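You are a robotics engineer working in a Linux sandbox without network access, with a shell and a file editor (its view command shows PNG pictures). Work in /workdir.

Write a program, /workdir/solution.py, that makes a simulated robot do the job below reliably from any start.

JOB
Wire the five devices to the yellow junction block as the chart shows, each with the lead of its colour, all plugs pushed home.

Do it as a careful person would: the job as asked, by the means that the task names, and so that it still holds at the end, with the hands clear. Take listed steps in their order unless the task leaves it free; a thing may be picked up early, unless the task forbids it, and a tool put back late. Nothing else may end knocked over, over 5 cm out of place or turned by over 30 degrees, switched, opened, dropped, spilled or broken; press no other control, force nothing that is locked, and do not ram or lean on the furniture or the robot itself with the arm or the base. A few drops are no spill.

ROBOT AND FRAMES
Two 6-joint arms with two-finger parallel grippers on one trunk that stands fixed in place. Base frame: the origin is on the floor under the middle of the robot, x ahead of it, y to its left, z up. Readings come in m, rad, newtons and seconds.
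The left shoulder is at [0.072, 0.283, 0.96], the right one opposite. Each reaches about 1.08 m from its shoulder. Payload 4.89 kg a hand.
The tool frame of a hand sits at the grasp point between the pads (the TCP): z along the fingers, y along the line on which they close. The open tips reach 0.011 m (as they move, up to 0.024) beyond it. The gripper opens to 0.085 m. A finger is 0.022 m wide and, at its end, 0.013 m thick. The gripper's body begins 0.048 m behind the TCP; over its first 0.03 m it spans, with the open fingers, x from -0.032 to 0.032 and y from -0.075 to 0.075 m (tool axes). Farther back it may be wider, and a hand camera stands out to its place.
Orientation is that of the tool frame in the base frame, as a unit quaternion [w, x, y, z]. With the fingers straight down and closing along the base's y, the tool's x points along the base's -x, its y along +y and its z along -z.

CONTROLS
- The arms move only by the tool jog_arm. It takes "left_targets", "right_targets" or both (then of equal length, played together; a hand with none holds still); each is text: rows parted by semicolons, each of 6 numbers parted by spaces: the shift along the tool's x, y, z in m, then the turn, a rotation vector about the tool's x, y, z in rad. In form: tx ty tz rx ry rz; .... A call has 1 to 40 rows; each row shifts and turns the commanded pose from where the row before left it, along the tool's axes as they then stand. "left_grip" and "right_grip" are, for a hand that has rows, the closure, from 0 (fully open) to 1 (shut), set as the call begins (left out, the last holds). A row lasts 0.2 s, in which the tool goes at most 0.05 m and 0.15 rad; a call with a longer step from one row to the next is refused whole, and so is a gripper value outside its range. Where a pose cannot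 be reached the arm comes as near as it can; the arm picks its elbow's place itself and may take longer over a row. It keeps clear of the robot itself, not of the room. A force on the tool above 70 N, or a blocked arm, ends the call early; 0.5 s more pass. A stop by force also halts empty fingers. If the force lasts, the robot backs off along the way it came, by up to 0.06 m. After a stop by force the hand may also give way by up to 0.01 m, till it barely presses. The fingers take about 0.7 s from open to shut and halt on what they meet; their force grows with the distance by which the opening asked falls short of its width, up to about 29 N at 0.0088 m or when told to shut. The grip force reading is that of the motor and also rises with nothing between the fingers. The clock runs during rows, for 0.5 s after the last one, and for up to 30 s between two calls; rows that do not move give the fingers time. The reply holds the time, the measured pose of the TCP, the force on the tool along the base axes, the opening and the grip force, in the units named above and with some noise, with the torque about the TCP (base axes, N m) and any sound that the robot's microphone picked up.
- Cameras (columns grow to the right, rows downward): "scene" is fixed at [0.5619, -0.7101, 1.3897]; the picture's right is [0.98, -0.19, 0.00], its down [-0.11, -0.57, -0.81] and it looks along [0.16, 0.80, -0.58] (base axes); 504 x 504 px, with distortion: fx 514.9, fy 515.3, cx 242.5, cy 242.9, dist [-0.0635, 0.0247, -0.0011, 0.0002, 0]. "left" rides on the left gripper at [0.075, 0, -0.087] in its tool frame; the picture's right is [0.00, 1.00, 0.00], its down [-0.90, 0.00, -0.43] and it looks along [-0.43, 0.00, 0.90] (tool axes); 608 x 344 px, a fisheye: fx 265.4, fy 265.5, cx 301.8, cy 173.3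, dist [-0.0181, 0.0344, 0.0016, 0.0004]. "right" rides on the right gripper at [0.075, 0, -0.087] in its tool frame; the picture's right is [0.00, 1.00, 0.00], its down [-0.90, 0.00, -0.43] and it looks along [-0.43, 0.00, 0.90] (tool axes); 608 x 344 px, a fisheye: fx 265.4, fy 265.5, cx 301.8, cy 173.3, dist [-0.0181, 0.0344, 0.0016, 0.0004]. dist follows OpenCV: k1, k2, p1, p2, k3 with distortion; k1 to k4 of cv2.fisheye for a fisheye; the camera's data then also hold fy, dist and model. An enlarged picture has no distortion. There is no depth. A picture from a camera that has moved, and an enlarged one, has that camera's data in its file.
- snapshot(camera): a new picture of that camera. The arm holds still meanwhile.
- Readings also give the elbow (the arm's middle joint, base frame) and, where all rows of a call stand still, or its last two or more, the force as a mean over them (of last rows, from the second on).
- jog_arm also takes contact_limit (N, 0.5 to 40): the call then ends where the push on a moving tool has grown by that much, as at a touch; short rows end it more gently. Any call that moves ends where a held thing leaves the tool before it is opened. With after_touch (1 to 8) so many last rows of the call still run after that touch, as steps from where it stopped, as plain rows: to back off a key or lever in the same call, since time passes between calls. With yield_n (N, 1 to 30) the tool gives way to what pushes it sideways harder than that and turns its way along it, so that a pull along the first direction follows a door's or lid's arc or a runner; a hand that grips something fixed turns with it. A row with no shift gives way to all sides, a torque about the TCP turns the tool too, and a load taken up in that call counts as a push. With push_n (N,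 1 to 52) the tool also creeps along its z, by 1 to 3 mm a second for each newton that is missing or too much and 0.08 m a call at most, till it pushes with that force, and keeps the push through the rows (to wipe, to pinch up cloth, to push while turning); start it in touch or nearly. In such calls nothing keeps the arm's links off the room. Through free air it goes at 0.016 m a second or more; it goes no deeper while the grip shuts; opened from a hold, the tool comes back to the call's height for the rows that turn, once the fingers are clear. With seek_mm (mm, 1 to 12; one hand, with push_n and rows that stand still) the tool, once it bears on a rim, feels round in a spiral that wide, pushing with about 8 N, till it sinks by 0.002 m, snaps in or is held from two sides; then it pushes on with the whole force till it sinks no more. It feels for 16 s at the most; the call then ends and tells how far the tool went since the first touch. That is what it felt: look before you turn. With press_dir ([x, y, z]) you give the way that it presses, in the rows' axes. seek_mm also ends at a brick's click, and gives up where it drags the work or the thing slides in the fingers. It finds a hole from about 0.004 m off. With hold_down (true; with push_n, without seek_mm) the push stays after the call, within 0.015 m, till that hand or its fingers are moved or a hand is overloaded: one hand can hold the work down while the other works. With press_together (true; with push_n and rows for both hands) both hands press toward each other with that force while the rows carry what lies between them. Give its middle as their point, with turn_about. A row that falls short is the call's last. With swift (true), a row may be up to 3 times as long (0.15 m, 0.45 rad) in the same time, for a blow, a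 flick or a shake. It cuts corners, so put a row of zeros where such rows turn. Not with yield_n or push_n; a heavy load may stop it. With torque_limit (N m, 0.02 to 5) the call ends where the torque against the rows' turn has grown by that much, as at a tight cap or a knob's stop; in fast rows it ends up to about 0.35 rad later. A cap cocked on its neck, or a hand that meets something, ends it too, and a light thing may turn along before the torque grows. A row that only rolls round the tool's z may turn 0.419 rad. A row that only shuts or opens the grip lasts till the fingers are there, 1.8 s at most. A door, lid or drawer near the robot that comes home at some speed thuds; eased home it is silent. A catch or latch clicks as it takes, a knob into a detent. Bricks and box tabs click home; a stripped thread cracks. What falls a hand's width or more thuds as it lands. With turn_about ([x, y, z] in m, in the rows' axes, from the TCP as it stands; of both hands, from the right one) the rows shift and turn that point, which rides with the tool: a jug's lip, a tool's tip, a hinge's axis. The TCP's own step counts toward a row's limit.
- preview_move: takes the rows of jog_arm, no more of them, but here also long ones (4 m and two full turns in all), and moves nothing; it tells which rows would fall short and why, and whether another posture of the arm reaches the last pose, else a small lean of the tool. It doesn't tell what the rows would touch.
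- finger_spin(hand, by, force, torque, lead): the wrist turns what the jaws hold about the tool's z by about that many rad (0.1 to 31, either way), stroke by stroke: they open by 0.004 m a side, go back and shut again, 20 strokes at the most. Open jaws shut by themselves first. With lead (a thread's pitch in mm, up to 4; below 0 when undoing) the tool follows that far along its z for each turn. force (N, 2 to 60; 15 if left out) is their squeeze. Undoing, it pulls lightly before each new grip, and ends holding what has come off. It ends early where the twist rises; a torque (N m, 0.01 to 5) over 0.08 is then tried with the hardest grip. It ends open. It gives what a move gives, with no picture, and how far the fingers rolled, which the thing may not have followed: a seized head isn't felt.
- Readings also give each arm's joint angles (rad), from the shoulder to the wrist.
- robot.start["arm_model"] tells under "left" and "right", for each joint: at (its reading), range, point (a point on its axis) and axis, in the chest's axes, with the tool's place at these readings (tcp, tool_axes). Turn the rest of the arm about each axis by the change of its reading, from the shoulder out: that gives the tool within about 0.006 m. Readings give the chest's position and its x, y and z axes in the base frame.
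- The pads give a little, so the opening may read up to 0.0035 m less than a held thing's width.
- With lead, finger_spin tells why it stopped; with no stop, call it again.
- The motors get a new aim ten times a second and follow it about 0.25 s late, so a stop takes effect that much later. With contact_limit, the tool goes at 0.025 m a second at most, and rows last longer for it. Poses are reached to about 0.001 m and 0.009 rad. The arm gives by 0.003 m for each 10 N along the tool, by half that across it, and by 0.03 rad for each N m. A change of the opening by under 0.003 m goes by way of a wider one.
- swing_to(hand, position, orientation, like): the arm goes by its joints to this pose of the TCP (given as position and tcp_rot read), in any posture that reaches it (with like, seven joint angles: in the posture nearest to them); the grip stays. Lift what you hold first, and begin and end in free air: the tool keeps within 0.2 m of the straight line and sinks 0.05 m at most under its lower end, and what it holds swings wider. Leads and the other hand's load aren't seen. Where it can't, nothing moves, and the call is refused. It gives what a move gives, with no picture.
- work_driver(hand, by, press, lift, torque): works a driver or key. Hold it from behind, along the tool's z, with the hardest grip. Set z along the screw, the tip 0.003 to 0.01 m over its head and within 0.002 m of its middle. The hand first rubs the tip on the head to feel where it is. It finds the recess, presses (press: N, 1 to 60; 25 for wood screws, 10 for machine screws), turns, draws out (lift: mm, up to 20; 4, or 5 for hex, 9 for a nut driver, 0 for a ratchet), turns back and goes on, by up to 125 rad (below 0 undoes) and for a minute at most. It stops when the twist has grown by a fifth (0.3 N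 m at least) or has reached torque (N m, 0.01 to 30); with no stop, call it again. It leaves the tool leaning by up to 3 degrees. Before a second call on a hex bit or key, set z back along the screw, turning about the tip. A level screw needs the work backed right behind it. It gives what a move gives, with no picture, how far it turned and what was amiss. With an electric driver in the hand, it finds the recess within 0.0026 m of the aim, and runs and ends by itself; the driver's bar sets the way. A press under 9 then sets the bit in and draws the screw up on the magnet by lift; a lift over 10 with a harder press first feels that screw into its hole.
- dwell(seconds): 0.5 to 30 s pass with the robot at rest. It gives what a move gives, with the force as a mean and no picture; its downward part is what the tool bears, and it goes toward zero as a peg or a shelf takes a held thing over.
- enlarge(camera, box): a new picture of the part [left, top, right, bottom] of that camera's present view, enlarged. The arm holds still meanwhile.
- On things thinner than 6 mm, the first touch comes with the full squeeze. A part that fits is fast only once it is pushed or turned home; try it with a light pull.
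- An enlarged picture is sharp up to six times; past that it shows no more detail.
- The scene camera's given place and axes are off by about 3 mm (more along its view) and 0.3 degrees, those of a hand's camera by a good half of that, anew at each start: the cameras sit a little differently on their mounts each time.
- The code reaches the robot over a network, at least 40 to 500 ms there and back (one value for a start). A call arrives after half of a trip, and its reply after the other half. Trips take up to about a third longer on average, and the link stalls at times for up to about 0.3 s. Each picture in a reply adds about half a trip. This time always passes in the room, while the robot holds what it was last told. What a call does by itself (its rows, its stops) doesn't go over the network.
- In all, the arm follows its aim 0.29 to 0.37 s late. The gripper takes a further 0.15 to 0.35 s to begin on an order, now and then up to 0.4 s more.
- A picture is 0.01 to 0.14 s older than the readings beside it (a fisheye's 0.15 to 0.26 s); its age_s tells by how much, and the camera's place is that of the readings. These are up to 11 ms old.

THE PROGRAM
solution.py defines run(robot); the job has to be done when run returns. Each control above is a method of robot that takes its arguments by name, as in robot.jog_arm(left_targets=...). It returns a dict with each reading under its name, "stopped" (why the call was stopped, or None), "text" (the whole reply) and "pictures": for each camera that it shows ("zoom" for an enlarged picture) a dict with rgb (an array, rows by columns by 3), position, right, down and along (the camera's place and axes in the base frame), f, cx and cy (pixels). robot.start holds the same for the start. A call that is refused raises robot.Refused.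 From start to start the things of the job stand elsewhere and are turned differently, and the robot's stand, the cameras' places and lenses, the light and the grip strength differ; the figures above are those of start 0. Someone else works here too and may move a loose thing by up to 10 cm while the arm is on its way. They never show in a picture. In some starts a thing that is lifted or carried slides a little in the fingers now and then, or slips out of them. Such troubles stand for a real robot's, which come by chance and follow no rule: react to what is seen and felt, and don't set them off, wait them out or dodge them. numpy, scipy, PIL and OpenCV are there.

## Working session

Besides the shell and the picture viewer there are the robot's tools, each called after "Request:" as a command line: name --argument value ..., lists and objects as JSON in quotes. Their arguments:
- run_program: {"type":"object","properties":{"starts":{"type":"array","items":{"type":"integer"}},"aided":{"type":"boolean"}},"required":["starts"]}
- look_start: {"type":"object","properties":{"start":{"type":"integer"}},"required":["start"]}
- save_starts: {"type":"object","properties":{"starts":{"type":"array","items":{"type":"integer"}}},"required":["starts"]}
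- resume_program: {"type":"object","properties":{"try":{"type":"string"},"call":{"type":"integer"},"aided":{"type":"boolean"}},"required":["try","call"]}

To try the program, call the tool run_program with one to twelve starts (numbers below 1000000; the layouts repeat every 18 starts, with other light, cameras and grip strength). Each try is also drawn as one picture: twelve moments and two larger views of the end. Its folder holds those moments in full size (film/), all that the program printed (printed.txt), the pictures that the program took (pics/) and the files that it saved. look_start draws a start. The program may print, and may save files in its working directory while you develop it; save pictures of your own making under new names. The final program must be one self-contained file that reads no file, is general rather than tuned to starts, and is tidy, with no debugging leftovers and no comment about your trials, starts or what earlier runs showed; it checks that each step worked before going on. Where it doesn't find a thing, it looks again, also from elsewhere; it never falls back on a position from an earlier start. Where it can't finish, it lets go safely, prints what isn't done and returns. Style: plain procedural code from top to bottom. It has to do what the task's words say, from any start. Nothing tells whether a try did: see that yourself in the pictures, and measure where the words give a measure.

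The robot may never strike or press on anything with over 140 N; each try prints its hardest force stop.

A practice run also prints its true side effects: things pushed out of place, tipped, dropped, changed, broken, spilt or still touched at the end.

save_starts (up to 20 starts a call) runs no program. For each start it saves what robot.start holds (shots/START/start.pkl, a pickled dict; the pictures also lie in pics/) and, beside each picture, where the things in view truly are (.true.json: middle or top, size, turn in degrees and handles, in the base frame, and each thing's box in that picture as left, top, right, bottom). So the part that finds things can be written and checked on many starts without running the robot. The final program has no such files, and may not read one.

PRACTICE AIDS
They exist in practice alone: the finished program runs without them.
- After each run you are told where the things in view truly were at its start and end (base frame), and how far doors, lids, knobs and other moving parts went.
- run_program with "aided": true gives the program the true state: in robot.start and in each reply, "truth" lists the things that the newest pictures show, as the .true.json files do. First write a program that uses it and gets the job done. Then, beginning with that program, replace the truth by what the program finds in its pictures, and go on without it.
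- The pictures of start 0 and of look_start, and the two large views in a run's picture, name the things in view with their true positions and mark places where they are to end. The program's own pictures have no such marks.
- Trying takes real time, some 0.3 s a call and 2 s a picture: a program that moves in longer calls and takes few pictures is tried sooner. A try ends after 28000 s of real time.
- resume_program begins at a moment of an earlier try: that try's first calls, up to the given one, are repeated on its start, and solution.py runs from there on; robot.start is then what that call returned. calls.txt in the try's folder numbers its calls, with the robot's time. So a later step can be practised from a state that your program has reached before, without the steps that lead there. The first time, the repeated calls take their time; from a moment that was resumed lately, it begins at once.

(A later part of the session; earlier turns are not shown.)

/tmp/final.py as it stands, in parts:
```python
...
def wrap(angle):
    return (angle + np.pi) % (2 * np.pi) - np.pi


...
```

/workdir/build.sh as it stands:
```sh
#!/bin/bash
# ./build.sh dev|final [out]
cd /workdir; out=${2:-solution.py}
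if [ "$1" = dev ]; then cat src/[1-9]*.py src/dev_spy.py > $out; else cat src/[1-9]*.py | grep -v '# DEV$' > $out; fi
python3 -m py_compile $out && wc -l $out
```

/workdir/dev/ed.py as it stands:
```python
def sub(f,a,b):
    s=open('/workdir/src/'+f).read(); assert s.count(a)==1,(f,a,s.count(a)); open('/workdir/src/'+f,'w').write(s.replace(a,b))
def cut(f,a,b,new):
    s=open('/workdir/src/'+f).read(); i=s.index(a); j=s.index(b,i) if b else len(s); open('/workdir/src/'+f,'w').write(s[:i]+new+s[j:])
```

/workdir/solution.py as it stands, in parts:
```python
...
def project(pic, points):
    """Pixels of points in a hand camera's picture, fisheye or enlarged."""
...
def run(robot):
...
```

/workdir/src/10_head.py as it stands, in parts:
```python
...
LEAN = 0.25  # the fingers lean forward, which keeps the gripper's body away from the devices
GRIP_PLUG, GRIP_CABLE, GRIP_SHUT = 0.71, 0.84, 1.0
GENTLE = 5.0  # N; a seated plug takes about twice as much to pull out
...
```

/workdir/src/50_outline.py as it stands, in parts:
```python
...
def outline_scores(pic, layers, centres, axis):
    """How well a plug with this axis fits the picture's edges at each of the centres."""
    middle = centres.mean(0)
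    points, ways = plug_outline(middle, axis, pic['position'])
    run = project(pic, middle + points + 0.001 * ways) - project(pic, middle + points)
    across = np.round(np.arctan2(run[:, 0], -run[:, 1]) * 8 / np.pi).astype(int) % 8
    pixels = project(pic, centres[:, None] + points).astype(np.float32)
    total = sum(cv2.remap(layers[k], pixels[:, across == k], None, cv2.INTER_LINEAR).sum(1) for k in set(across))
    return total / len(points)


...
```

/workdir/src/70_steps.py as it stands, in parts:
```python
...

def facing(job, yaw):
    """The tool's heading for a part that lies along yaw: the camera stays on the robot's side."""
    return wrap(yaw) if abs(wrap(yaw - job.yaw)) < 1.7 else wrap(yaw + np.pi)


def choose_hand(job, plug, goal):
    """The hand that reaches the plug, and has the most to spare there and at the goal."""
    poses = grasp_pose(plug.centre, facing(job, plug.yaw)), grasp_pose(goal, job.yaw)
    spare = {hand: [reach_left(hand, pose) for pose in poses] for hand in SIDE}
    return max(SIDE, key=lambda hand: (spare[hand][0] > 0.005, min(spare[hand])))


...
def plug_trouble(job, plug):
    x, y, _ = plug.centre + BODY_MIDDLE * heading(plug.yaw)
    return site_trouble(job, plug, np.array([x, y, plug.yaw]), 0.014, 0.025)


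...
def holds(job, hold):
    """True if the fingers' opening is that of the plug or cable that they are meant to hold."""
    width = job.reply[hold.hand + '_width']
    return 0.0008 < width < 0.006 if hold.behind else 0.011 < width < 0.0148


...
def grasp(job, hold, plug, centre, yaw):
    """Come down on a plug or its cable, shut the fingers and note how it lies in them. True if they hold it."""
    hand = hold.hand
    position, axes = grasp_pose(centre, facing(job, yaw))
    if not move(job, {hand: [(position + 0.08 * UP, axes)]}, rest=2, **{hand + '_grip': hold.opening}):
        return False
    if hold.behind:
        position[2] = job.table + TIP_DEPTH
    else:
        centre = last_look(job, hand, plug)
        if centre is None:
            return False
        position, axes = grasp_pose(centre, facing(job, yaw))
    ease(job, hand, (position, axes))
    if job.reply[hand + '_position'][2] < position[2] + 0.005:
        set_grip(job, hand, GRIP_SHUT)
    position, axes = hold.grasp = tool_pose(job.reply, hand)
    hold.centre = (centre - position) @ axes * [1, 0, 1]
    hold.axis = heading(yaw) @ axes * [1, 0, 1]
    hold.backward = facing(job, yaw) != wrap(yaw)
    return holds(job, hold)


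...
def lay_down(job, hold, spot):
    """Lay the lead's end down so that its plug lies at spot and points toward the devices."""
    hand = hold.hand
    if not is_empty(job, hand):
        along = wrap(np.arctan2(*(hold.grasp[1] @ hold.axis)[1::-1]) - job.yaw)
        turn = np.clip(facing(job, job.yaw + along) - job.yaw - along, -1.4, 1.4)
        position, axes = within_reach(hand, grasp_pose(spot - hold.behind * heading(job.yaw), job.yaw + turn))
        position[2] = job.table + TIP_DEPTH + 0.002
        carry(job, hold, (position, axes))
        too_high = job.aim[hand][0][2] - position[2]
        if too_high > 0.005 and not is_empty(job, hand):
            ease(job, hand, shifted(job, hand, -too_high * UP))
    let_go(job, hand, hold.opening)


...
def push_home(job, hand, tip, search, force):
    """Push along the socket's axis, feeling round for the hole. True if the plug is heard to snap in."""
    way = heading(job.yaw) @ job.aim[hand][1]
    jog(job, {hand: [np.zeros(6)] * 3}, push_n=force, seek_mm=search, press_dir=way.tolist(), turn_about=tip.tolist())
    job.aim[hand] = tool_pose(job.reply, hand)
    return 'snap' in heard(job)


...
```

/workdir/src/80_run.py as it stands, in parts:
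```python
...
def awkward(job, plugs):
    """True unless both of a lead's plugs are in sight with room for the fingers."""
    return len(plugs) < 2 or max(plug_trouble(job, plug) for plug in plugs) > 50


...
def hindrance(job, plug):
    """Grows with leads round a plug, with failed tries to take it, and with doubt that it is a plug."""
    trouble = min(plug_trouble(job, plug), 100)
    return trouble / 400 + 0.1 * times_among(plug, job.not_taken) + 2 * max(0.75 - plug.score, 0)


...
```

```bash
cd /workdir && cat > /tmp/e4.py <<'EOF'
exec(open('/workdir/dev/ed.py').read())
cut('70_steps.py', 'def facing', 'def choose_hand', '''def points_back(job, yaw):
    """True for a part that the fingers can only take the wrong way round."""
    return abs(wrap(yaw - job.yaw)) > MOST_TURN


def facing(job, yaw):
    """The tool's heading for a part that lies along yaw: the camera stays on the robot's side."""
    return wrap(yaw + np.pi * points_back(job, yaw))


''')
sub('70_steps.py', "    hold.backward = facing(job, yaw) != wrap(yaw)\n", "    hold.yaw, hold.backward = yaw, points_back(job, yaw)\n")
sub('70_steps.py', '''    """Lay the lead's end down so that its plug lies at spot and points toward the devices."""
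''', '''    """Lay the lead's end down so that its plug lies at spot and points toward the devices, as far as the hand turns."""
''')
sub('70_steps.py', '''        along = wrap(np.arctan2(*(hold.grasp[1] @ hold.axis)[1::-1]) - job.yaw)
        turn = np.clip(facing(job, job.yaw + along) - job.yaw - along, -1.4, 1.4)
''', '''        turn = -MOST_TURN * np.sign(wrap(hold.yaw - job.yaw)) if hold.backward else 0.0
''')
sub('10_head.py', "GRIP_PLUG, GRIP_CABLE", "MOST_TURN = 1.7  # of a hand about the upright, from the way the plugs go in\nGRIP_PLUG, GRIP_CABLE")
sub('80_run.py', '''    """True unless both of a lead's plugs are in sight with room for the fingers."""
    return len(plugs) < 2 or max(plug_trouble(job, plug) for plug in plugs) > 50
''', '''    """True unless both of a lead's plugs are in sight, point ahead and have room for the fingers."""
    return len(plugs) < 2 or any(points_back(job, plug.yaw) or plug_trouble(job, plug) > 50 for plug in plugs)
''')
sub('80_run.py', '''    """Grows with leads round a plug, with failed tries to take it, and with doubt that it is a plug."""
    trouble = min(plug_trouble(job, plug), 100)
''', '''    """Grows with a plug's bad place or heading, with failed tries to take it, and with doubt that it is a plug."""
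    trouble = min(plug_trouble(job, plug), 100) + 200 * points_back(job, plug.yaw)
''')
EOF
python3 /tmp/e4.py && ./build.sh final /tmp/final.py && awk 'length>120{print FILENAME": "FNR": "length": "$0}' /tmp/final.py; sed -n 555,1140p /tmp/final.py
```

```text
1136 /tmp/final.py


def over(job, point, height):
    """The pose from which the camera looks steeply down on a point."""
    return np.array([*(point + 0.025 * heading(job.yaw))[:2], job.table + height]), tool_axes(job.yaw, 0.1)


# ---------------------------------------------------------------- getting to know the place

def locate_block(job):
    """Where the yellow block is, roughly, from both hands' cameras."""
    viewpoints = (0.62, 0.0, 1.02, 0.6), (0.55, 0.0, 1.08, 0.6), (0.6, 0.12, 1.05, 0.45), (0.6, -0.12, 1.05, 0.45)
    for x, y, z, lean in viewpoints:
        move(job, {hand: [(np.array([x, y + 0.2 * SIDE[hand], z]), tool_axes(0, lean))] for hand in SIDE}, rest=2)
        lines = [block_line(snapshot(job, hand)) for hand in SIDE]
        if None not in lines:
            block, miss = crossing(lines)
            if miss < 0.02 and 0.6 < block[0] < 1.1:
                return block
    return None


def survey_sockets(job, block):
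    """Let each hand measure the sockets with its own camera, so that the camera's errors cancel out later."""
    yaws = []
    for hand in SIDE:
        for shift in ([-0.16, 0.03, 0.12], [-0.19, 0.05, 0.14], [-0.17, -0.02, 0.15], [-0.22, 0.08, 0.13]):
            bring(job, hand, (block + shift, tool_axes(0, 0.5)))
            found = find_sockets(snapshot(job, hand), block)
            if found is None:
                continue
            sockets, yaw = found
            if all(distance(sockets[name], known[name]) < 0.015 for known in job.sockets.values() for name in known):
                job.sockets[hand] = sockets
                yaws.append(yaw)
                break
    if not yaws:
        return False
    for hand in SIDE:
        job.sockets.setdefault(hand, next(iter(job.sockets.values())))
    job.middle, job.yaw = np.mean([known['port 3'] for known in job.sockets.values()], axis=0), np.mean(yaws)
    job.table = job.middle[2] - SOCKET_HEIGHT
    return True


def feel_table(job, views):
    """Touch a bare spot of the mat to learn its true height."""
    spot = bare_spot(job, views, 0.4)
    axes = tool_axes(job.yaw, LEAN)
    bring(job, 'left', (spot + 0.12 * UP, axes), left_grip=GRIP_SHUT)
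    ease(job, 'left', (spot + (TIP_DEPTH + 0.008) * UP, axes))
    if not move(job, {'left': [(spot + (TIP_DEPTH - 0.008) * UP, axes)]}, step=0.0012, contact_limit=3):
        felt = job.reply['left_position'][2] - TIP_DEPTH
        if abs(felt - job.table) < 0.006:
            job.table = felt
    move(job, {'left': [(spot + 0.12 * UP, axes)]}, left_grip=GRIP_PLUG)


def look_over_mat(job, attempt):
    """Top views of the mat from both hands, from another place at each attempt."""
    viewpoints = (0, 0.095, 0.245), (-0.09, 0.07, 0.2), (0.09, 0.11, 0.2), (0, 0.15, 0.28), (-0.15, 0.05, 0.24)
    aside, back, height = viewpoints[attempt % len(viewpoints)]
    places, axes = {'left': 0.25 + aside, 'right': -0.13 + aside}, tool_axes(job.yaw, 0)
    move(job, {hand: [within_reach(hand, (mat_point(job, s, back, height), axes))] for hand, s in places.items()},
         rest=2, left_grip=GRIP_PLUG, right_grip=GRIP_PLUG)
    return [top_view(snapshot(job, hand), mat_point(job, s, 0.135, PLUG_RADIUS), (0.29, 0.64), 0.001)
            for hand, s in places.items()]


def open_sockets(job, colour):
    return [name for name in CHART[colour] if name not in job.seated]


def times_among(plug, plugs):
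    return sum(other.colour == plug.colour and distance(other.centre, plug.centre) < 0.015 for other in plugs)


def doubt(job, plug):
    """Grows with a poor fit, a slanting view and each close look that has found no plug there."""
    return 0.4 * abs(plug.centre[1] - plug.view.eye[1]) + 0.3 * times_among(plug, job.not_there) - plug.score


def on_mat(job, plug):
    """False for a plug that is seen behind the sockets' face or in line with a seated one."""
    sight = unit(plug.centre - plug.view.eye)
    seated = [job.seated[name].centre for name in CHART[plug.colour] if name in job.seated]
    in_line = any(np.linalg.norm(np.cross(centre - plug.view.eye, sight)) < 0.014 for centre in seated)
    return before_face(job, plug.centre) > 0.01 and not in_line


def loose_plugs(job, views, least):
    """For each colour, the plugs on the mat, no more than it has open sockets, each with its side of the pair."""
    loose = {}
    for colour in CHART:
        found = [plug for view in views for plug in find_plugs(view, colour, least) if on_mat(job, plug)]
        loose[colour] = []
        for plug in sorted(found, key=lambda plug: doubt(job, plug)):
            if all(distance(plug.centre, other.centre) > 0.02 for other in loose[colour]):
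                loose[colour].append(plug)
        del loose[colour][len(open_sockets(job, colour)):]
        for plug in loose[colour]:
            plug.side = np.sign(sum((plug.centre - other.centre) @ leftward(job.yaw) for other in loose[colour]))
    return loose


def bare_spot(job, views, wanted, tether=None):
    """A spot near s = wanted where a plug can lie and be taken up again, within a lead's reach of the tether."""
    s, back = grid(np.clip(wanted + np.arange(-20, 21) * 0.01, -0.45, 0.52), np.arange(0.06, 0.17, 0.02)).T
    spots = np.array([mat_point(job, *place) for place in zip(s, back)])
    poses = np.c_[spots[:, :2], np.full(len(spots), job.yaw)]
    room = grid(np.arange(-0.03, 0.031, 0.002), np.arange(-0.034, 0.035, 0.002))
    taken = np.array([1 - sample(view, view.seen * (1 - any_lead(view)), poses, room).mean(1) for view in views])
    nearest = np.argmin([np.abs(spots[:, 1] - view.eye[1]) for view in views], axis=0)
    cost = np.abs(s - wanted) + 0.3 * np.abs(back - 0.08)
    cost += 0.3 * np.minimum(taken[nearest, np.arange(len(spots))] / 0.03, 1)
    if tether is not None:
        cost += 10 * np.maximum(np.linalg.norm(spots - tether, axis=1) - LEAD_REACH, 0)
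    return spots[np.argmin(cost)]


# ---------------------------------------------------------------- handling a plug

def grasp_pose(centre, yaw):
    """The tool's pose that holds a plug with this centre and heading."""
    axes = tool_axes(yaw, LEAN)
    return centre + BODY_MIDDLE * heading(yaw) - PAD_DEPTH * axes[:, 2], axes


def points_back(job, yaw):
    """True for a part that the fingers can only take the wrong way round."""
    return abs(wrap(yaw - job.yaw)) > MOST_TURN


def facing(job, yaw):
    """The tool's heading for a part that lies along yaw: the camera stays on the robot's side."""
    return wrap(yaw + np.pi * points_back(job, yaw))


def choose_hand(job, plug, goal):
    """The hand that reaches the plug, and has the most to spare there and at the goal."""
    poses = grasp_pose(plug.centre, facing(job, plug.yaw)), grasp_pose(goal, job.yaw)
    spare = {hand: [reach_left(hand, pose) for pose in poses] for hand in SIDE}
    return max(SIDE, key=lambda hand: (spare[hand][0] > 0.005, min(spare[hand])))


def site_trouble(job, plug, pose, thickness, opening):
    """How badly placed a grasp is: leads under the fingers, the devices too near, or a miss there before."""
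    trouble = crowding(plug.view, plug.colour, pose, thickness, opening)
    turn = facing(job, pose[2]) - job.yaw
    room = 0.055 * abs(np.sin(turn)) + 0.02 - before_face(job, np.array([*pose[:2], job.table]))
    return trouble + 5000 * max(room, 0) + 60 * sum(distance(pose[:2], miss[:2]) < 0.02 for miss in job.misses)


def plug_trouble(job, plug):
    x, y, _ = plug.centre + BODY_MIDDLE * heading(plug.yaw)
    return site_trouble(job, plug, np.array([x, y, plug.yaw]), 0.014, 0.025)


def choose_site(job, plug):
    """Where to take hold, as (how far behind the plug, point, yaw): the plug, or else a free piece of its cable."""
    sites = [(plug_trouble(job, plug) - 15, 0.0, plug.centre, plug.yaw)]
    if sites[0][0] > 0:
        for behind, pose in follow_cable(plug):
            trouble = site_trouble(job, plug, pose, 0.005, 0.014) + 200 * behind
            sites.append((trouble, behind, np.array([*pose[:2], plug.centre[2]]), pose[2]))
    return min(sites, key=lambda site: site[0])[1:]


def look_again(job, hand, plug, points, size, res):
    """The same plug in a close view from where the hand is now, or None if it isn't there any more."""
    view = top_view(close_view(job, hand, points), plug.centre, (size, size), res)
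    near = [other for other in find_plugs(view, plug.colour, 0.45) if distance(other.centre, plug.centre) < 0.03]
    return max(near, key=lambda other: other.score - 10 * distance(other.centre, plug.centre), default=None)


def ring_round(point, radius):
    return [point + radius * heading(angle) for angle in np.arange(8) * np.pi / 4]


def holds(job, hold):
    """True if the fingers' opening is that of the plug or cable that they are meant to hold."""
    width = job.reply[hold.hand + '_width']
    return 0.0008 < width < 0.006 if hold.behind else 0.011 < width < 0.0148


def last_look(job, hand, plug):
    """From just above a plug, the centre at which to grasp it, or None if it has moved since it was seen."""
    last = look_again(job, hand, plug, ring_round(plug.centre, 0.045), 0.11, 0.0005)
    if last is None:
        return None
    meeting, miss = crossing([(one.view.eye, unit(one.centre - one.view.eye)) for one in (plug, last)])
    height = meeting[2] - plug.centre[2]
    if miss > 0.003 or not -0.015 < height < 0.06 or abs(wrap(last.yaw - plug.yaw)) > 0.25:
        return None
    if height > 0.02:  # it rests on another lead
        return meeting - 0.01 * UP
    across = leftward(plug.yaw)
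    return plug.centre + (last.centre - plug.centre) @ across * across


def grasp(job, hold, plug, centre, yaw):
    """Come down on a plug or its cable, shut the fingers and note how it lies in them. True if they hold it."""
    hand = hold.hand
    position, axes = grasp_pose(centre, facing(job, yaw))
    if not move(job, {hand: [(position + 0.08 * UP, axes)]}, rest=2, **{hand + '_grip': hold.opening}):
        return False
    if hold.behind:
        position[2] = job.table + TIP_DEPTH
    else:
        centre = last_look(job, hand, plug)
        if centre is None:
            return False
        position, axes = grasp_pose(centre, facing(job, yaw))
    ease(job, hand, (position, axes))
    if job.reply[hand + '_position'][2] < position[2] + 0.005:
        set_grip(job, hand, GRIP_SHUT)
    position, axes = hold.grasp = tool_pose(job.reply, hand)
    hold.centre = (centre - position) @ axes * [1, 0, 1]
    hold.axis = heading(yaw) @ axes * [1, 0, 1]
    hold.yaw, hold.backward = yaw, points_back(job, yaw)
    return holds(job, hold)


def pick_up(job, hand, plug):
    """Take a plug, or its cable, off the mat. Gives what the hand then holds, or None."""
    aside = 0.03 * (job.misses_in_row % 3) * SIDE[hand] * leftward(job.yaw)
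    bring(job, hand, over(job, plug.centre + aside, 0.17))
    seen = look_again(job, hand, plug, ring_round(plug.centre - 0.04 * heading(plug.yaw), 0.095), 0.27, 0.0005)
    if seen is None:
        job.not_there.append(plug)
        return None
    behind, centre, yaw = choose_site(job, seen)
    hold = SimpleNamespace(hand=hand, side=plug.side, behind=behind, opening=GRIP_CABLE if behind else GRIP_PLUG)
    if not grasp(job, hold, seen, centre, yaw):
        job.misses.append(centre)
    elif ease(job, hand, shifted(job, hand, 0.06 * UP)) and holds(job, hold):
        return hold
    elif holds(job, hold):  # it is caught on something
        job.misses.append(centre)
        ease(job, hand, hold.grasp)
    let_go(job, hand, hold.opening)
    return None


def carry(job, hold, pose):
    """Carry what the hand holds to a pose, in an arc over any connected leads."""
    start, arc = job.aim[hold.hand], []
    if distance(pose[0][:2], start[0][:2]) > 0.04:
        level = job.table + TIP_DEPTH + (0.085 if job.seated else 0.06)
        arc = [(np.array([x, y, max(level, z)]), axes) for (x, y, z), axes in (start, pose)]
    return ease(job, hold.hand, *arc, pose) and holds(job, hold)


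def lay_down(job, hold, spot):
    """Lay the lead's end down so that its plug lies at spot and points toward the devices, as far as the hand turns."""
    hand = hold.hand
    if not is_empty(job, hand):
        turn = -MOST_TURN * np.sign(wrap(hold.yaw - job.yaw)) if hold.backward else 0.0
        position, axes = within_reach(hand, grasp_pose(spot - hold.behind * heading(job.yaw), job.yaw + turn))
        position[2] = job.table + TIP_DEPTH + 0.002
        carry(job, hold, (position, axes))
        too_high = job.aim[hand][0][2] - position[2]
        if too_high > 0.005 and not is_empty(job, hand):
            ease(job, hand, shifted(job, hand, -too_high * UP))
    let_go(job, hand, hold.opening)


def lay_out(job, hold, s, side):
    """Lift the lead until it hangs free of all others, and lay it down in a U from s toward one side."""
    if hold.side == -side:  # a lead keeps its bend, so its plugs must keep their sides
        s, side = s + side * U_WIDTH, -side

    def pose(farther, back, height, lean):
        point = mat_point(job, s + side * farther, back, TIP_DEPTH + height - hold.behind)
        return within_reach(hold.hand, (point, tool_axes(job.yaw, lean)))

    rise = [pose(0.08, 0.11, 0.22, LEAN), pose(0, 0.055, HANGING_LENGTH + 0.03, 0.8)]
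    back = 0.125 + hold.behind
    descent = [pose(0, back, HANGING_LENGTH - 0.17, LEAN), pose(0.05, back, HANGING_LENGTH - 0.245, LEAN)]
    if not hold.backward and ease(job, hold.hand, *rise) and holds(job, hold):
        ease(job, hold.hand, *descent)
    lay_down(job, hold, mat_point(job, s + side * U_WIDTH, 0.08, PLUG_RADIUS))


def entry_axes(job, hold, socket):
    """The tool's axes that put the held plug in line with a socket, rolled about it if the arm is short otherwise."""
    way = heading(job.yaw)
    axes = tool_axes(job.yaw, LEAN)
    axes = turned(np.cross(axes @ unit(hold.axis), way)) @ axes
    for roll in (0.0, 0.15, 0.3, 0.45):
        rolled = turned(-SIDE[hold.hand] * roll * way) @ axes
        if reach_left(hold.hand, (socket - COLLAR_END * way - rolled @ hold.centre, rolled)) > 0.015:
            return rolled
    return None


def look_at_hold(job, hold):
    """Measure how the plug sits in the fingers. Gives the picture, or None if it can't be plugged in like that."""
    position, axes = tool_pose(job.reply, hold.hand)
    centre, axis = position + axes @ hold.centre, axes @ unit(hold.axis)
    pic = close_view(job, hold.hand, [centre - 0.036 * axis, centre + 0.064 * axis])
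    centre, axis, score = fit_outline(pic, centre, axis, axes[:, 1])
    if score < 0.33:
        return None
    hold.centre, hold.axis = (centre - position) @ axes, axis @ axes
    usual_position, usual_axes = grasp_pose(np.zeros(3), 0.0)
    ahead, _, higher = usual_position + usual_axes @ hold.centre
    return pic if -0.007 < ahead < 0.009 and higher > -0.006 and -0.42 < (usual_axes @ hold.axis)[2] < 0.22 else None


def find_hole(job, pic, socket):
    """The socket's hole as it shows between the fingers, or else where it was surveyed."""
    marks = socket_marks(pic, socket, job.yaw, (0.03, 0.03), 0.0003, hidden=4)
    return next((mark for mark, score in marks if score > 0.3 and distance(mark, socket) < 0.007), socket)


def push_home(job, hand, tip, search, force):
    """Push along the socket's axis, feeling round for the hole. True if the plug is heard to snap in."""
    way = heading(job.yaw) @ job.aim[hand][1]
    jog(job, {hand: [np.zeros(6)] * 3}, push_n=force, seek_mm=search, press_dir=way.tolist(), turn_about=tip.tolist())
    job.aim[hand] = tool_pose(job.reply, hand)
    return 'snap' in heard(job)


def plug_in(job, hold, name):
    """Push the held plug home in the named socket. If that fails, the hand is back from the face."""
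    hand, way = hold.hand, heading(job.yaw)
    socket = job.sockets[hand][name]
    for search in (4, 6, 8):
        axes = entry_axes(job, hold, socket)
        if axes is None or not carry(job, hold, (socket - 0.043 * way - axes @ hold.centre, axes)):
            return False
        pic = look_at_hold(job, hold)
        axes = entry_axes(job, hold, socket)
        if pic is None or axes is None:
            return False
        hole = find_hole(job, pic, socket)
        tip = hold.centre + PIN_END * unit(hold.axis)
        if not carry(job, hold, (hole - 0.007 * way - axes @ tip, axes)):
            continue
        if push_home(job, hand, tip, search, 15) and holds(job, hold):
            job.seated[name] = SimpleNamespace(hold=hold, pose=job.aim[hand], tip=tip, centre=hole - COLLAR_END * way)
            let_go(job, hand)
            return True
        move(job, {hand: [shifted(job, hand, -0.02 * way)]}, step=0.005)
        if not holds(job, hold):
            return False
    return False


def take_again(job, seat, deeper):
    """Shut the fingers round a seated plug, a little deeper than on the mat. False if something is in their way."""
    hand, (position, axes) = seat.hold.hand, seat.pose
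    way = axes[:, 2]
    position = position + ((job.table + SOCKET_HEIGHT - position[2]) / way[2] - PAD_DEPTH) * way
    bring(job, hand, (position - 0.075 * way, axes), left_grip=GRIP_PLUG, right_grip=GRIP_PLUG)
    arrived = ease(job, hand, (position, axes), (position - deeper * UP, axes))
    if arrived:
        set_grip(job, hand, GRIP_SHUT)
    return arrived


def unplug(job, name):
    """Pull a plug out of its socket, even if it sags there. True if the hand then holds it."""
    hold = job.seated[name].hold
    if not take_again(job, job.seated[name], deeper=0.008):
        return False
    del job.seated[name]
    earlier_pop = job.pop_heard
    move(job, {hold.hand: [shifted(job, hold.hand, -0.03 * heading(job.yaw))]}, step=0.005, contact_limit=20)
    job.pop_heard = earlier_pop
    return ease(job, hold.hand, shifted(job, hold.hand, 0.05 * UP)) and holds(job, hold)


def press_home(job, name):
    """Push a seated plug in once more. If it is no longer where it was put, take it out, to be plugged in anew."""
    seat = job.seated[name]
    hand = seat.hold.hand
    if take_again(job, seat, deeper=0.002):
        if holds(job, seat.hold):
            push_home(job, hand, seat.tip, 1, 20)
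        else:
            let_go(job, hand)
            if unplug(job, name):
                lay_down(job, seat.hold, mat_point(job, to_left(job, seat.centre), 0.08, PLUG_RADIUS))
    let_go(job, hand)


def press_all_home(job):
    """Press each seated plug home, and go round once more if one is heard to pop out meanwhile."""
    for _ in range(2):
        job.pop_heard = False
        for name in sorted(job.seated, key=lambda name: (job.seated[name].hold.hand, job.seated[name].centre[1])):
            press_home(job, name)
        if not job.pop_heard:
            break


def start_over(job, name, s, side):
    """Unplug a lead whose other plug can't be got at, and lay it out afresh."""
    hold = job.seated[name].hold
    if unplug(job, name):
        lay_out(job, hold, s, side)
    else:
        let_go(job, hold.hand)


# ---------------------------------------------------------------- the plan

def socket_place(job, name):
    return job.sockets['left'][name]


def span(job, colour):
    """The s of a lead's two sockets."""
    return sorted(to_left(job, socket_place(job, name)) for name in CHART[colour])


def order_of_work(job, loose):
    """(colour, side): first the lead with the shortest span, then those left and right of it from the inside out."""
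    places = {colour: [to_left(job, plug.centre) for plug in loose[colour]] or span(job, colour) for colour in CHART}
    lying = sorted(CHART, key=lambda colour: np.mean(places[colour]))
    first = lying.index(min(CHART, key=lambda colour: np.ptp(span(job, colour))))
    left, right = lying[first + 1:], lying[:first][::-1]
    return [(lying[first], 0)] + [(colour, 1) for colour in left] + [(colour, -1) for colour in right]


def outward(job, plug, side):
    return side * to_left(job, plug.centre)


def free_from(job, order, colour, side):
    """How far out the lead has to lie, so that those connected before it will not cover it."""
    colours = [colour for colour, _ in order]
    earlier = [side * s for other in colours[:colours.index(colour)] for s in span(job, other)]
    return max(earlier) + 0.04 if earlier else min(side * s for s in span(job, colour)) - 0.03


def awkward(job, plugs):
    """True unless both of a lead's plugs are in sight, point ahead and have room for the fingers."""
    return len(plugs) < 2 or any(points_back(job, plug.yaw) or plug_trouble(job, plug) > 50 for plug in plugs)


def lead_in_the_way(job, order, loose, current):
    """The lead to lay out next, so that all lie side by side in their order: (colour, where to, side) or None.

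    The outermost lead that lies too far in comes first, then the current one if it lies far off or awkwardly.
    """
    badly_placed = None
    for side in (1, -1):
        too_far_in, edge = None, -np.inf
        for colour, own_side in order:
            if own_side == -side or not loose[colour]:
                continue
            places = sorted(outward(job, plug, side) for plug in loose[colour])
            limit = max(edge + 0.04, free_from(job, order, colour, side))
            lane, edge = limit + 0.03, places[-1]
            if seated_end(job, colour) or job.moves[colour] >= MOST_MOVES:
                continue
            if colour != current and places[0] < limit < 0.46:
                too_far_in, edge = (colour, side * lane, side), lane + U_WIDTH + 0.02
            elif own_side == 0 and places[-1] > lane + U_WIDTH + 0.1:
                badly_placed, edge = (colour, side * (lane + U_WIDTH), -side), lane + U_WIDTH + 0.02
            elif colour == current and badly_placed is None and awkward(job, loose[colour]):
                badly_placed = colour, side * lane, side
        if too_far_in:
            return too_far_in
    return badly_placed


def hindrance(job, plug):
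    """Grows with a plug's bad place or heading, with failed tries to take it, and with doubt that it is a plug."""
    trouble = min(plug_trouble(job, plug), 100) + 200 * points_back(job, plug.yaw)
    return trouble / 400 + 0.1 * times_among(plug, job.not_taken) + 2 * max(0.75 - plug.score, 0)


def next_connection(job, colour, plugs):
    """The plug and socket to join next: a short way that neither drags nor covers the lead's other plug."""
    def cost(choice):
        plug, name = choice
        start, end = to_left(job, plug.centre), to_left(job, socket_place(job, name))
        total = abs(end - start) + hindrance(job, plug)
        for other in plugs:
            if other is not plug:
                toward = np.sign(to_left(job, other.centre) - start)
                total += 3 * max(distance(other.centre, mat_point(job, end, COLLAR_END)) - LEAD_REACH, 0)
                total += 0.5 * (toward * (to_left(job, other.centre) - end) < 0.04)
                total += 0.15 * (toward * (np.mean(span(job, colour)) - end) < 0)
        return total
    return min(((plug, name) for plug in plugs for name in open_sockets(job, colour)), key=cost)


def seated_end(job, colour):
    """The socket that already holds one of the lead's plugs, or None."""
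    return next((name for name in CHART[colour] if name in job.seated), None)


def make_room(job, plugs, s, side):
    """Lay a lead out from s outward, by its outer plug if that can be had. True if the hand got hold of it."""
    plug = min(plugs, key=lambda plug: hindrance(job, plug) - 2.5 * outward(job, plug, side))
    job.moves[plug.colour] += 1
    hold = pick_up(job, choose_hand(job, plug, mat_point(job, s, 0.05, 0.25)), plug)
    if hold:
        lay_out(job, hold, s, side)
    else:
        job.not_taken.append(plug)
    return hold is not None


def connect(job, views, plug, name):
    """Put a plug in its socket, or else lay it where it is easier to take. True if the hand got hold of it."""
    hold = pick_up(job, choose_hand(job, plug, socket_place(job, name)), plug)
    if hold is None:
        job.not_taken.append(plug)
    elif not hold.behind and not hold.backward and plug_in(job, hold, name):
        job.setbacks = 0
    else:
        other = seated_end(job, plug.colour)
        tether = job.seated[other].centre if other else None
        lay_down(job, hold, bare_spot(job, views, to_left(job, job.aim[hold.hand][0]), tether))
    return hold is not None


def lead_in_turn(job, order):
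    """The first lead that is neither connected nor given up, as (colour, side), or None."""
    return next(((colour, side or 1) for colour, side in order
                 if open_sockets(job, colour) and job.tries[colour] < MOST_TRIES), None)


def work_on(job, order, colour, side):
    """Look at the mat and take the next step toward connecting a lead. True if a hand got hold of something."""
    views = look_over_mat(job, job.misses_in_row)
    patient = job.misses_in_row < 2
    loose = loose_plugs(job, views, 0.55 if patient else 0.42)
    if job.setbacks >= 5 and seated_end(job, colour):
        job.setbacks = 0
        start_over(job, seated_end(job, colour), side * (free_from(job, order, colour, side) + 0.03), side)
        return True
    in_the_way = lead_in_the_way(job, order, loose, colour)
    if in_the_way:
        return make_room(job, loose[in_the_way[0]], *in_the_way[1:])
    job.tries[colour] += 1
    job.setbacks += 1
    if len(loose[colour]) < (len(open_sockets(job, colour)) if patient else 1):
        return False
    return connect(job, views, *next_connection(job, colour, loose[colour]))


def wire_up(job):
    views = look_over_mat(job, 0)
    order = order_of_work(job, loose_plugs(job, views, 0.55))
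    feel_table(job, views)
    while turn := lead_in_turn(job, order):
        got_hold = work_on(job, order, *turn)
        job.misses_in_row = 0 if got_hold else job.misses_in_row + 1
        if job.pop_heard or not lead_in_turn(job, order):
            press_all_home(job)


def run(robot):
    job = SimpleNamespace(
        robot=robot, reply=robot.start, last_picture={},
        aim={hand: tool_pose(robot.start, hand) for hand in SIDE},
        sockets={},  # by hand and name, as that hand's camera sees them
        seated={},  # by socket, how its plug was put in
        not_there=[], not_taken=[], misses=[],  # plugs not found again, plugs not got, places of failed grasps
        misses_in_row=0, setbacks=0, pop_heard=False,
        moves=dict.fromkeys(CHART, 0), tries=dict.fromkeys(CHART, 0))
    try:
        block = locate_block(job)
        if block is not None and survey_sockets(job, block):
            wire_up(job)
        else:
            print('The block and its sockets were not found.')
    except robot.Refused as refusal:
        print('The robot refused a call:', refusal)
        for hand in SIDE:
            set_grip(job, hand, GRIP_PLUG)
            ease(job, hand, shifted(job, hand, 0.1 * UP))
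    move(job, {hand: [rest_pose(hand)] for hand in SIDE})
    undone = ['%s lead to %s' % (colour, name) for colour in CHART for name in open_sockets(job, colour)]
    print('Not done: ' + ', '.join(undone) + '.' if undone else 'All five devices are wired.')
```

```bash
cd /workdir && python3 - <<'EOF'
exec(open('/workdir/dev/ed.py').read())
sub('70_steps.py', "if push_home(job, hand, tip, search, 15) and holds(job, hold):", "if push_home(job, hand, tip, search, 15):")
EOF
./build.sh final && grep -n "DEV\|LOG\|SAY\|SPY\|open(" solution.py; python3 - <<'EOF'
import ast,builtins
src=open('/workdir/solution.py').read(); t=ast.parse(src)
names=[n for n in ast.walk(t) if isinstance(n,ast.Name)]
loaded={n.id for n in names if isinstance(n.ctx,ast.Load)}; stored={n.id for n in names if isinstance(n.ctx,ast.Store)}
defs={n.name for n in ast.walk(t) if isinstance(n,ast.FunctionDef)}; args={a.arg for a in ast.walk(t) if isinstance(a,ast.arg)}
print('unused',(stored|defs)-loaded); print('undefined',loaded-stored-defs-args-set(dir(builtins)))
for f in t.body:
    if isinstance(f,ast.FunctionDef):
        L={n.id for n in ast.walk(f) if isinstance(n,ast.Name) and isinstance(n.ctx,ast.Load)}; S={n.id for n in ast.walk(f) if isinstance(n,ast.Name) and isinstance(n.ctx,ast.Store)}|{a.arg for a in ast.walk(f) if isinstance(a,ast.arg)}
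        if S-L-{'_'}: print(f.name,'unused locals',S-L-{'_'})
        if S&{g.name for g in t.body if isinstance(g,ast.FunctionDef)}: print(f.name,'shadows',S&defs)
print([(L+18*(57+7*L)) for L in range(18)])
EOF
cp solution.py /workdir/dev/final_a.py
```

```text
1136 solution.py
unused {'_'}
undefined {'np', 'Rotation', 'refusal', 'ndimage', 'SimpleNamespace', 'cv2'}
outline_scores shadows {'run'}
[1026, 1153, 1280, 1407, 1534, 1661, 1788, 1915, 2042, 2169, 2296, 2423, 2550, 2677, 2804, 2931, 3058, 3185]
```

```bash
cd /workdir && python3 - <<'EOF'
exec(open('/workdir/dev/ed.py').read())
sub('50_outline.py', """    run = project(pic, middle + points + 0.001 * ways) - project(pic, middle + points)
    across = np.round(np.arctan2(run[:, 0], -run[:, 1]) * 8 / np.pi).astype(int) % 8
""", """    course = project(pic, middle + points + 0.001 * ways) - project(pic, middle + points)
    across = np.round(np.arctan2(course[:, 0], -course[:, 1]) * 8 / np.pi).astype(int) % 8
""")
EOF
./build.sh final && cp solution.py dev/final_a.py && md5sum solution.py
```

```text
1136 solution.py
cad39c63f815cf6d68d0c2c45b8f817e  solution.py
```

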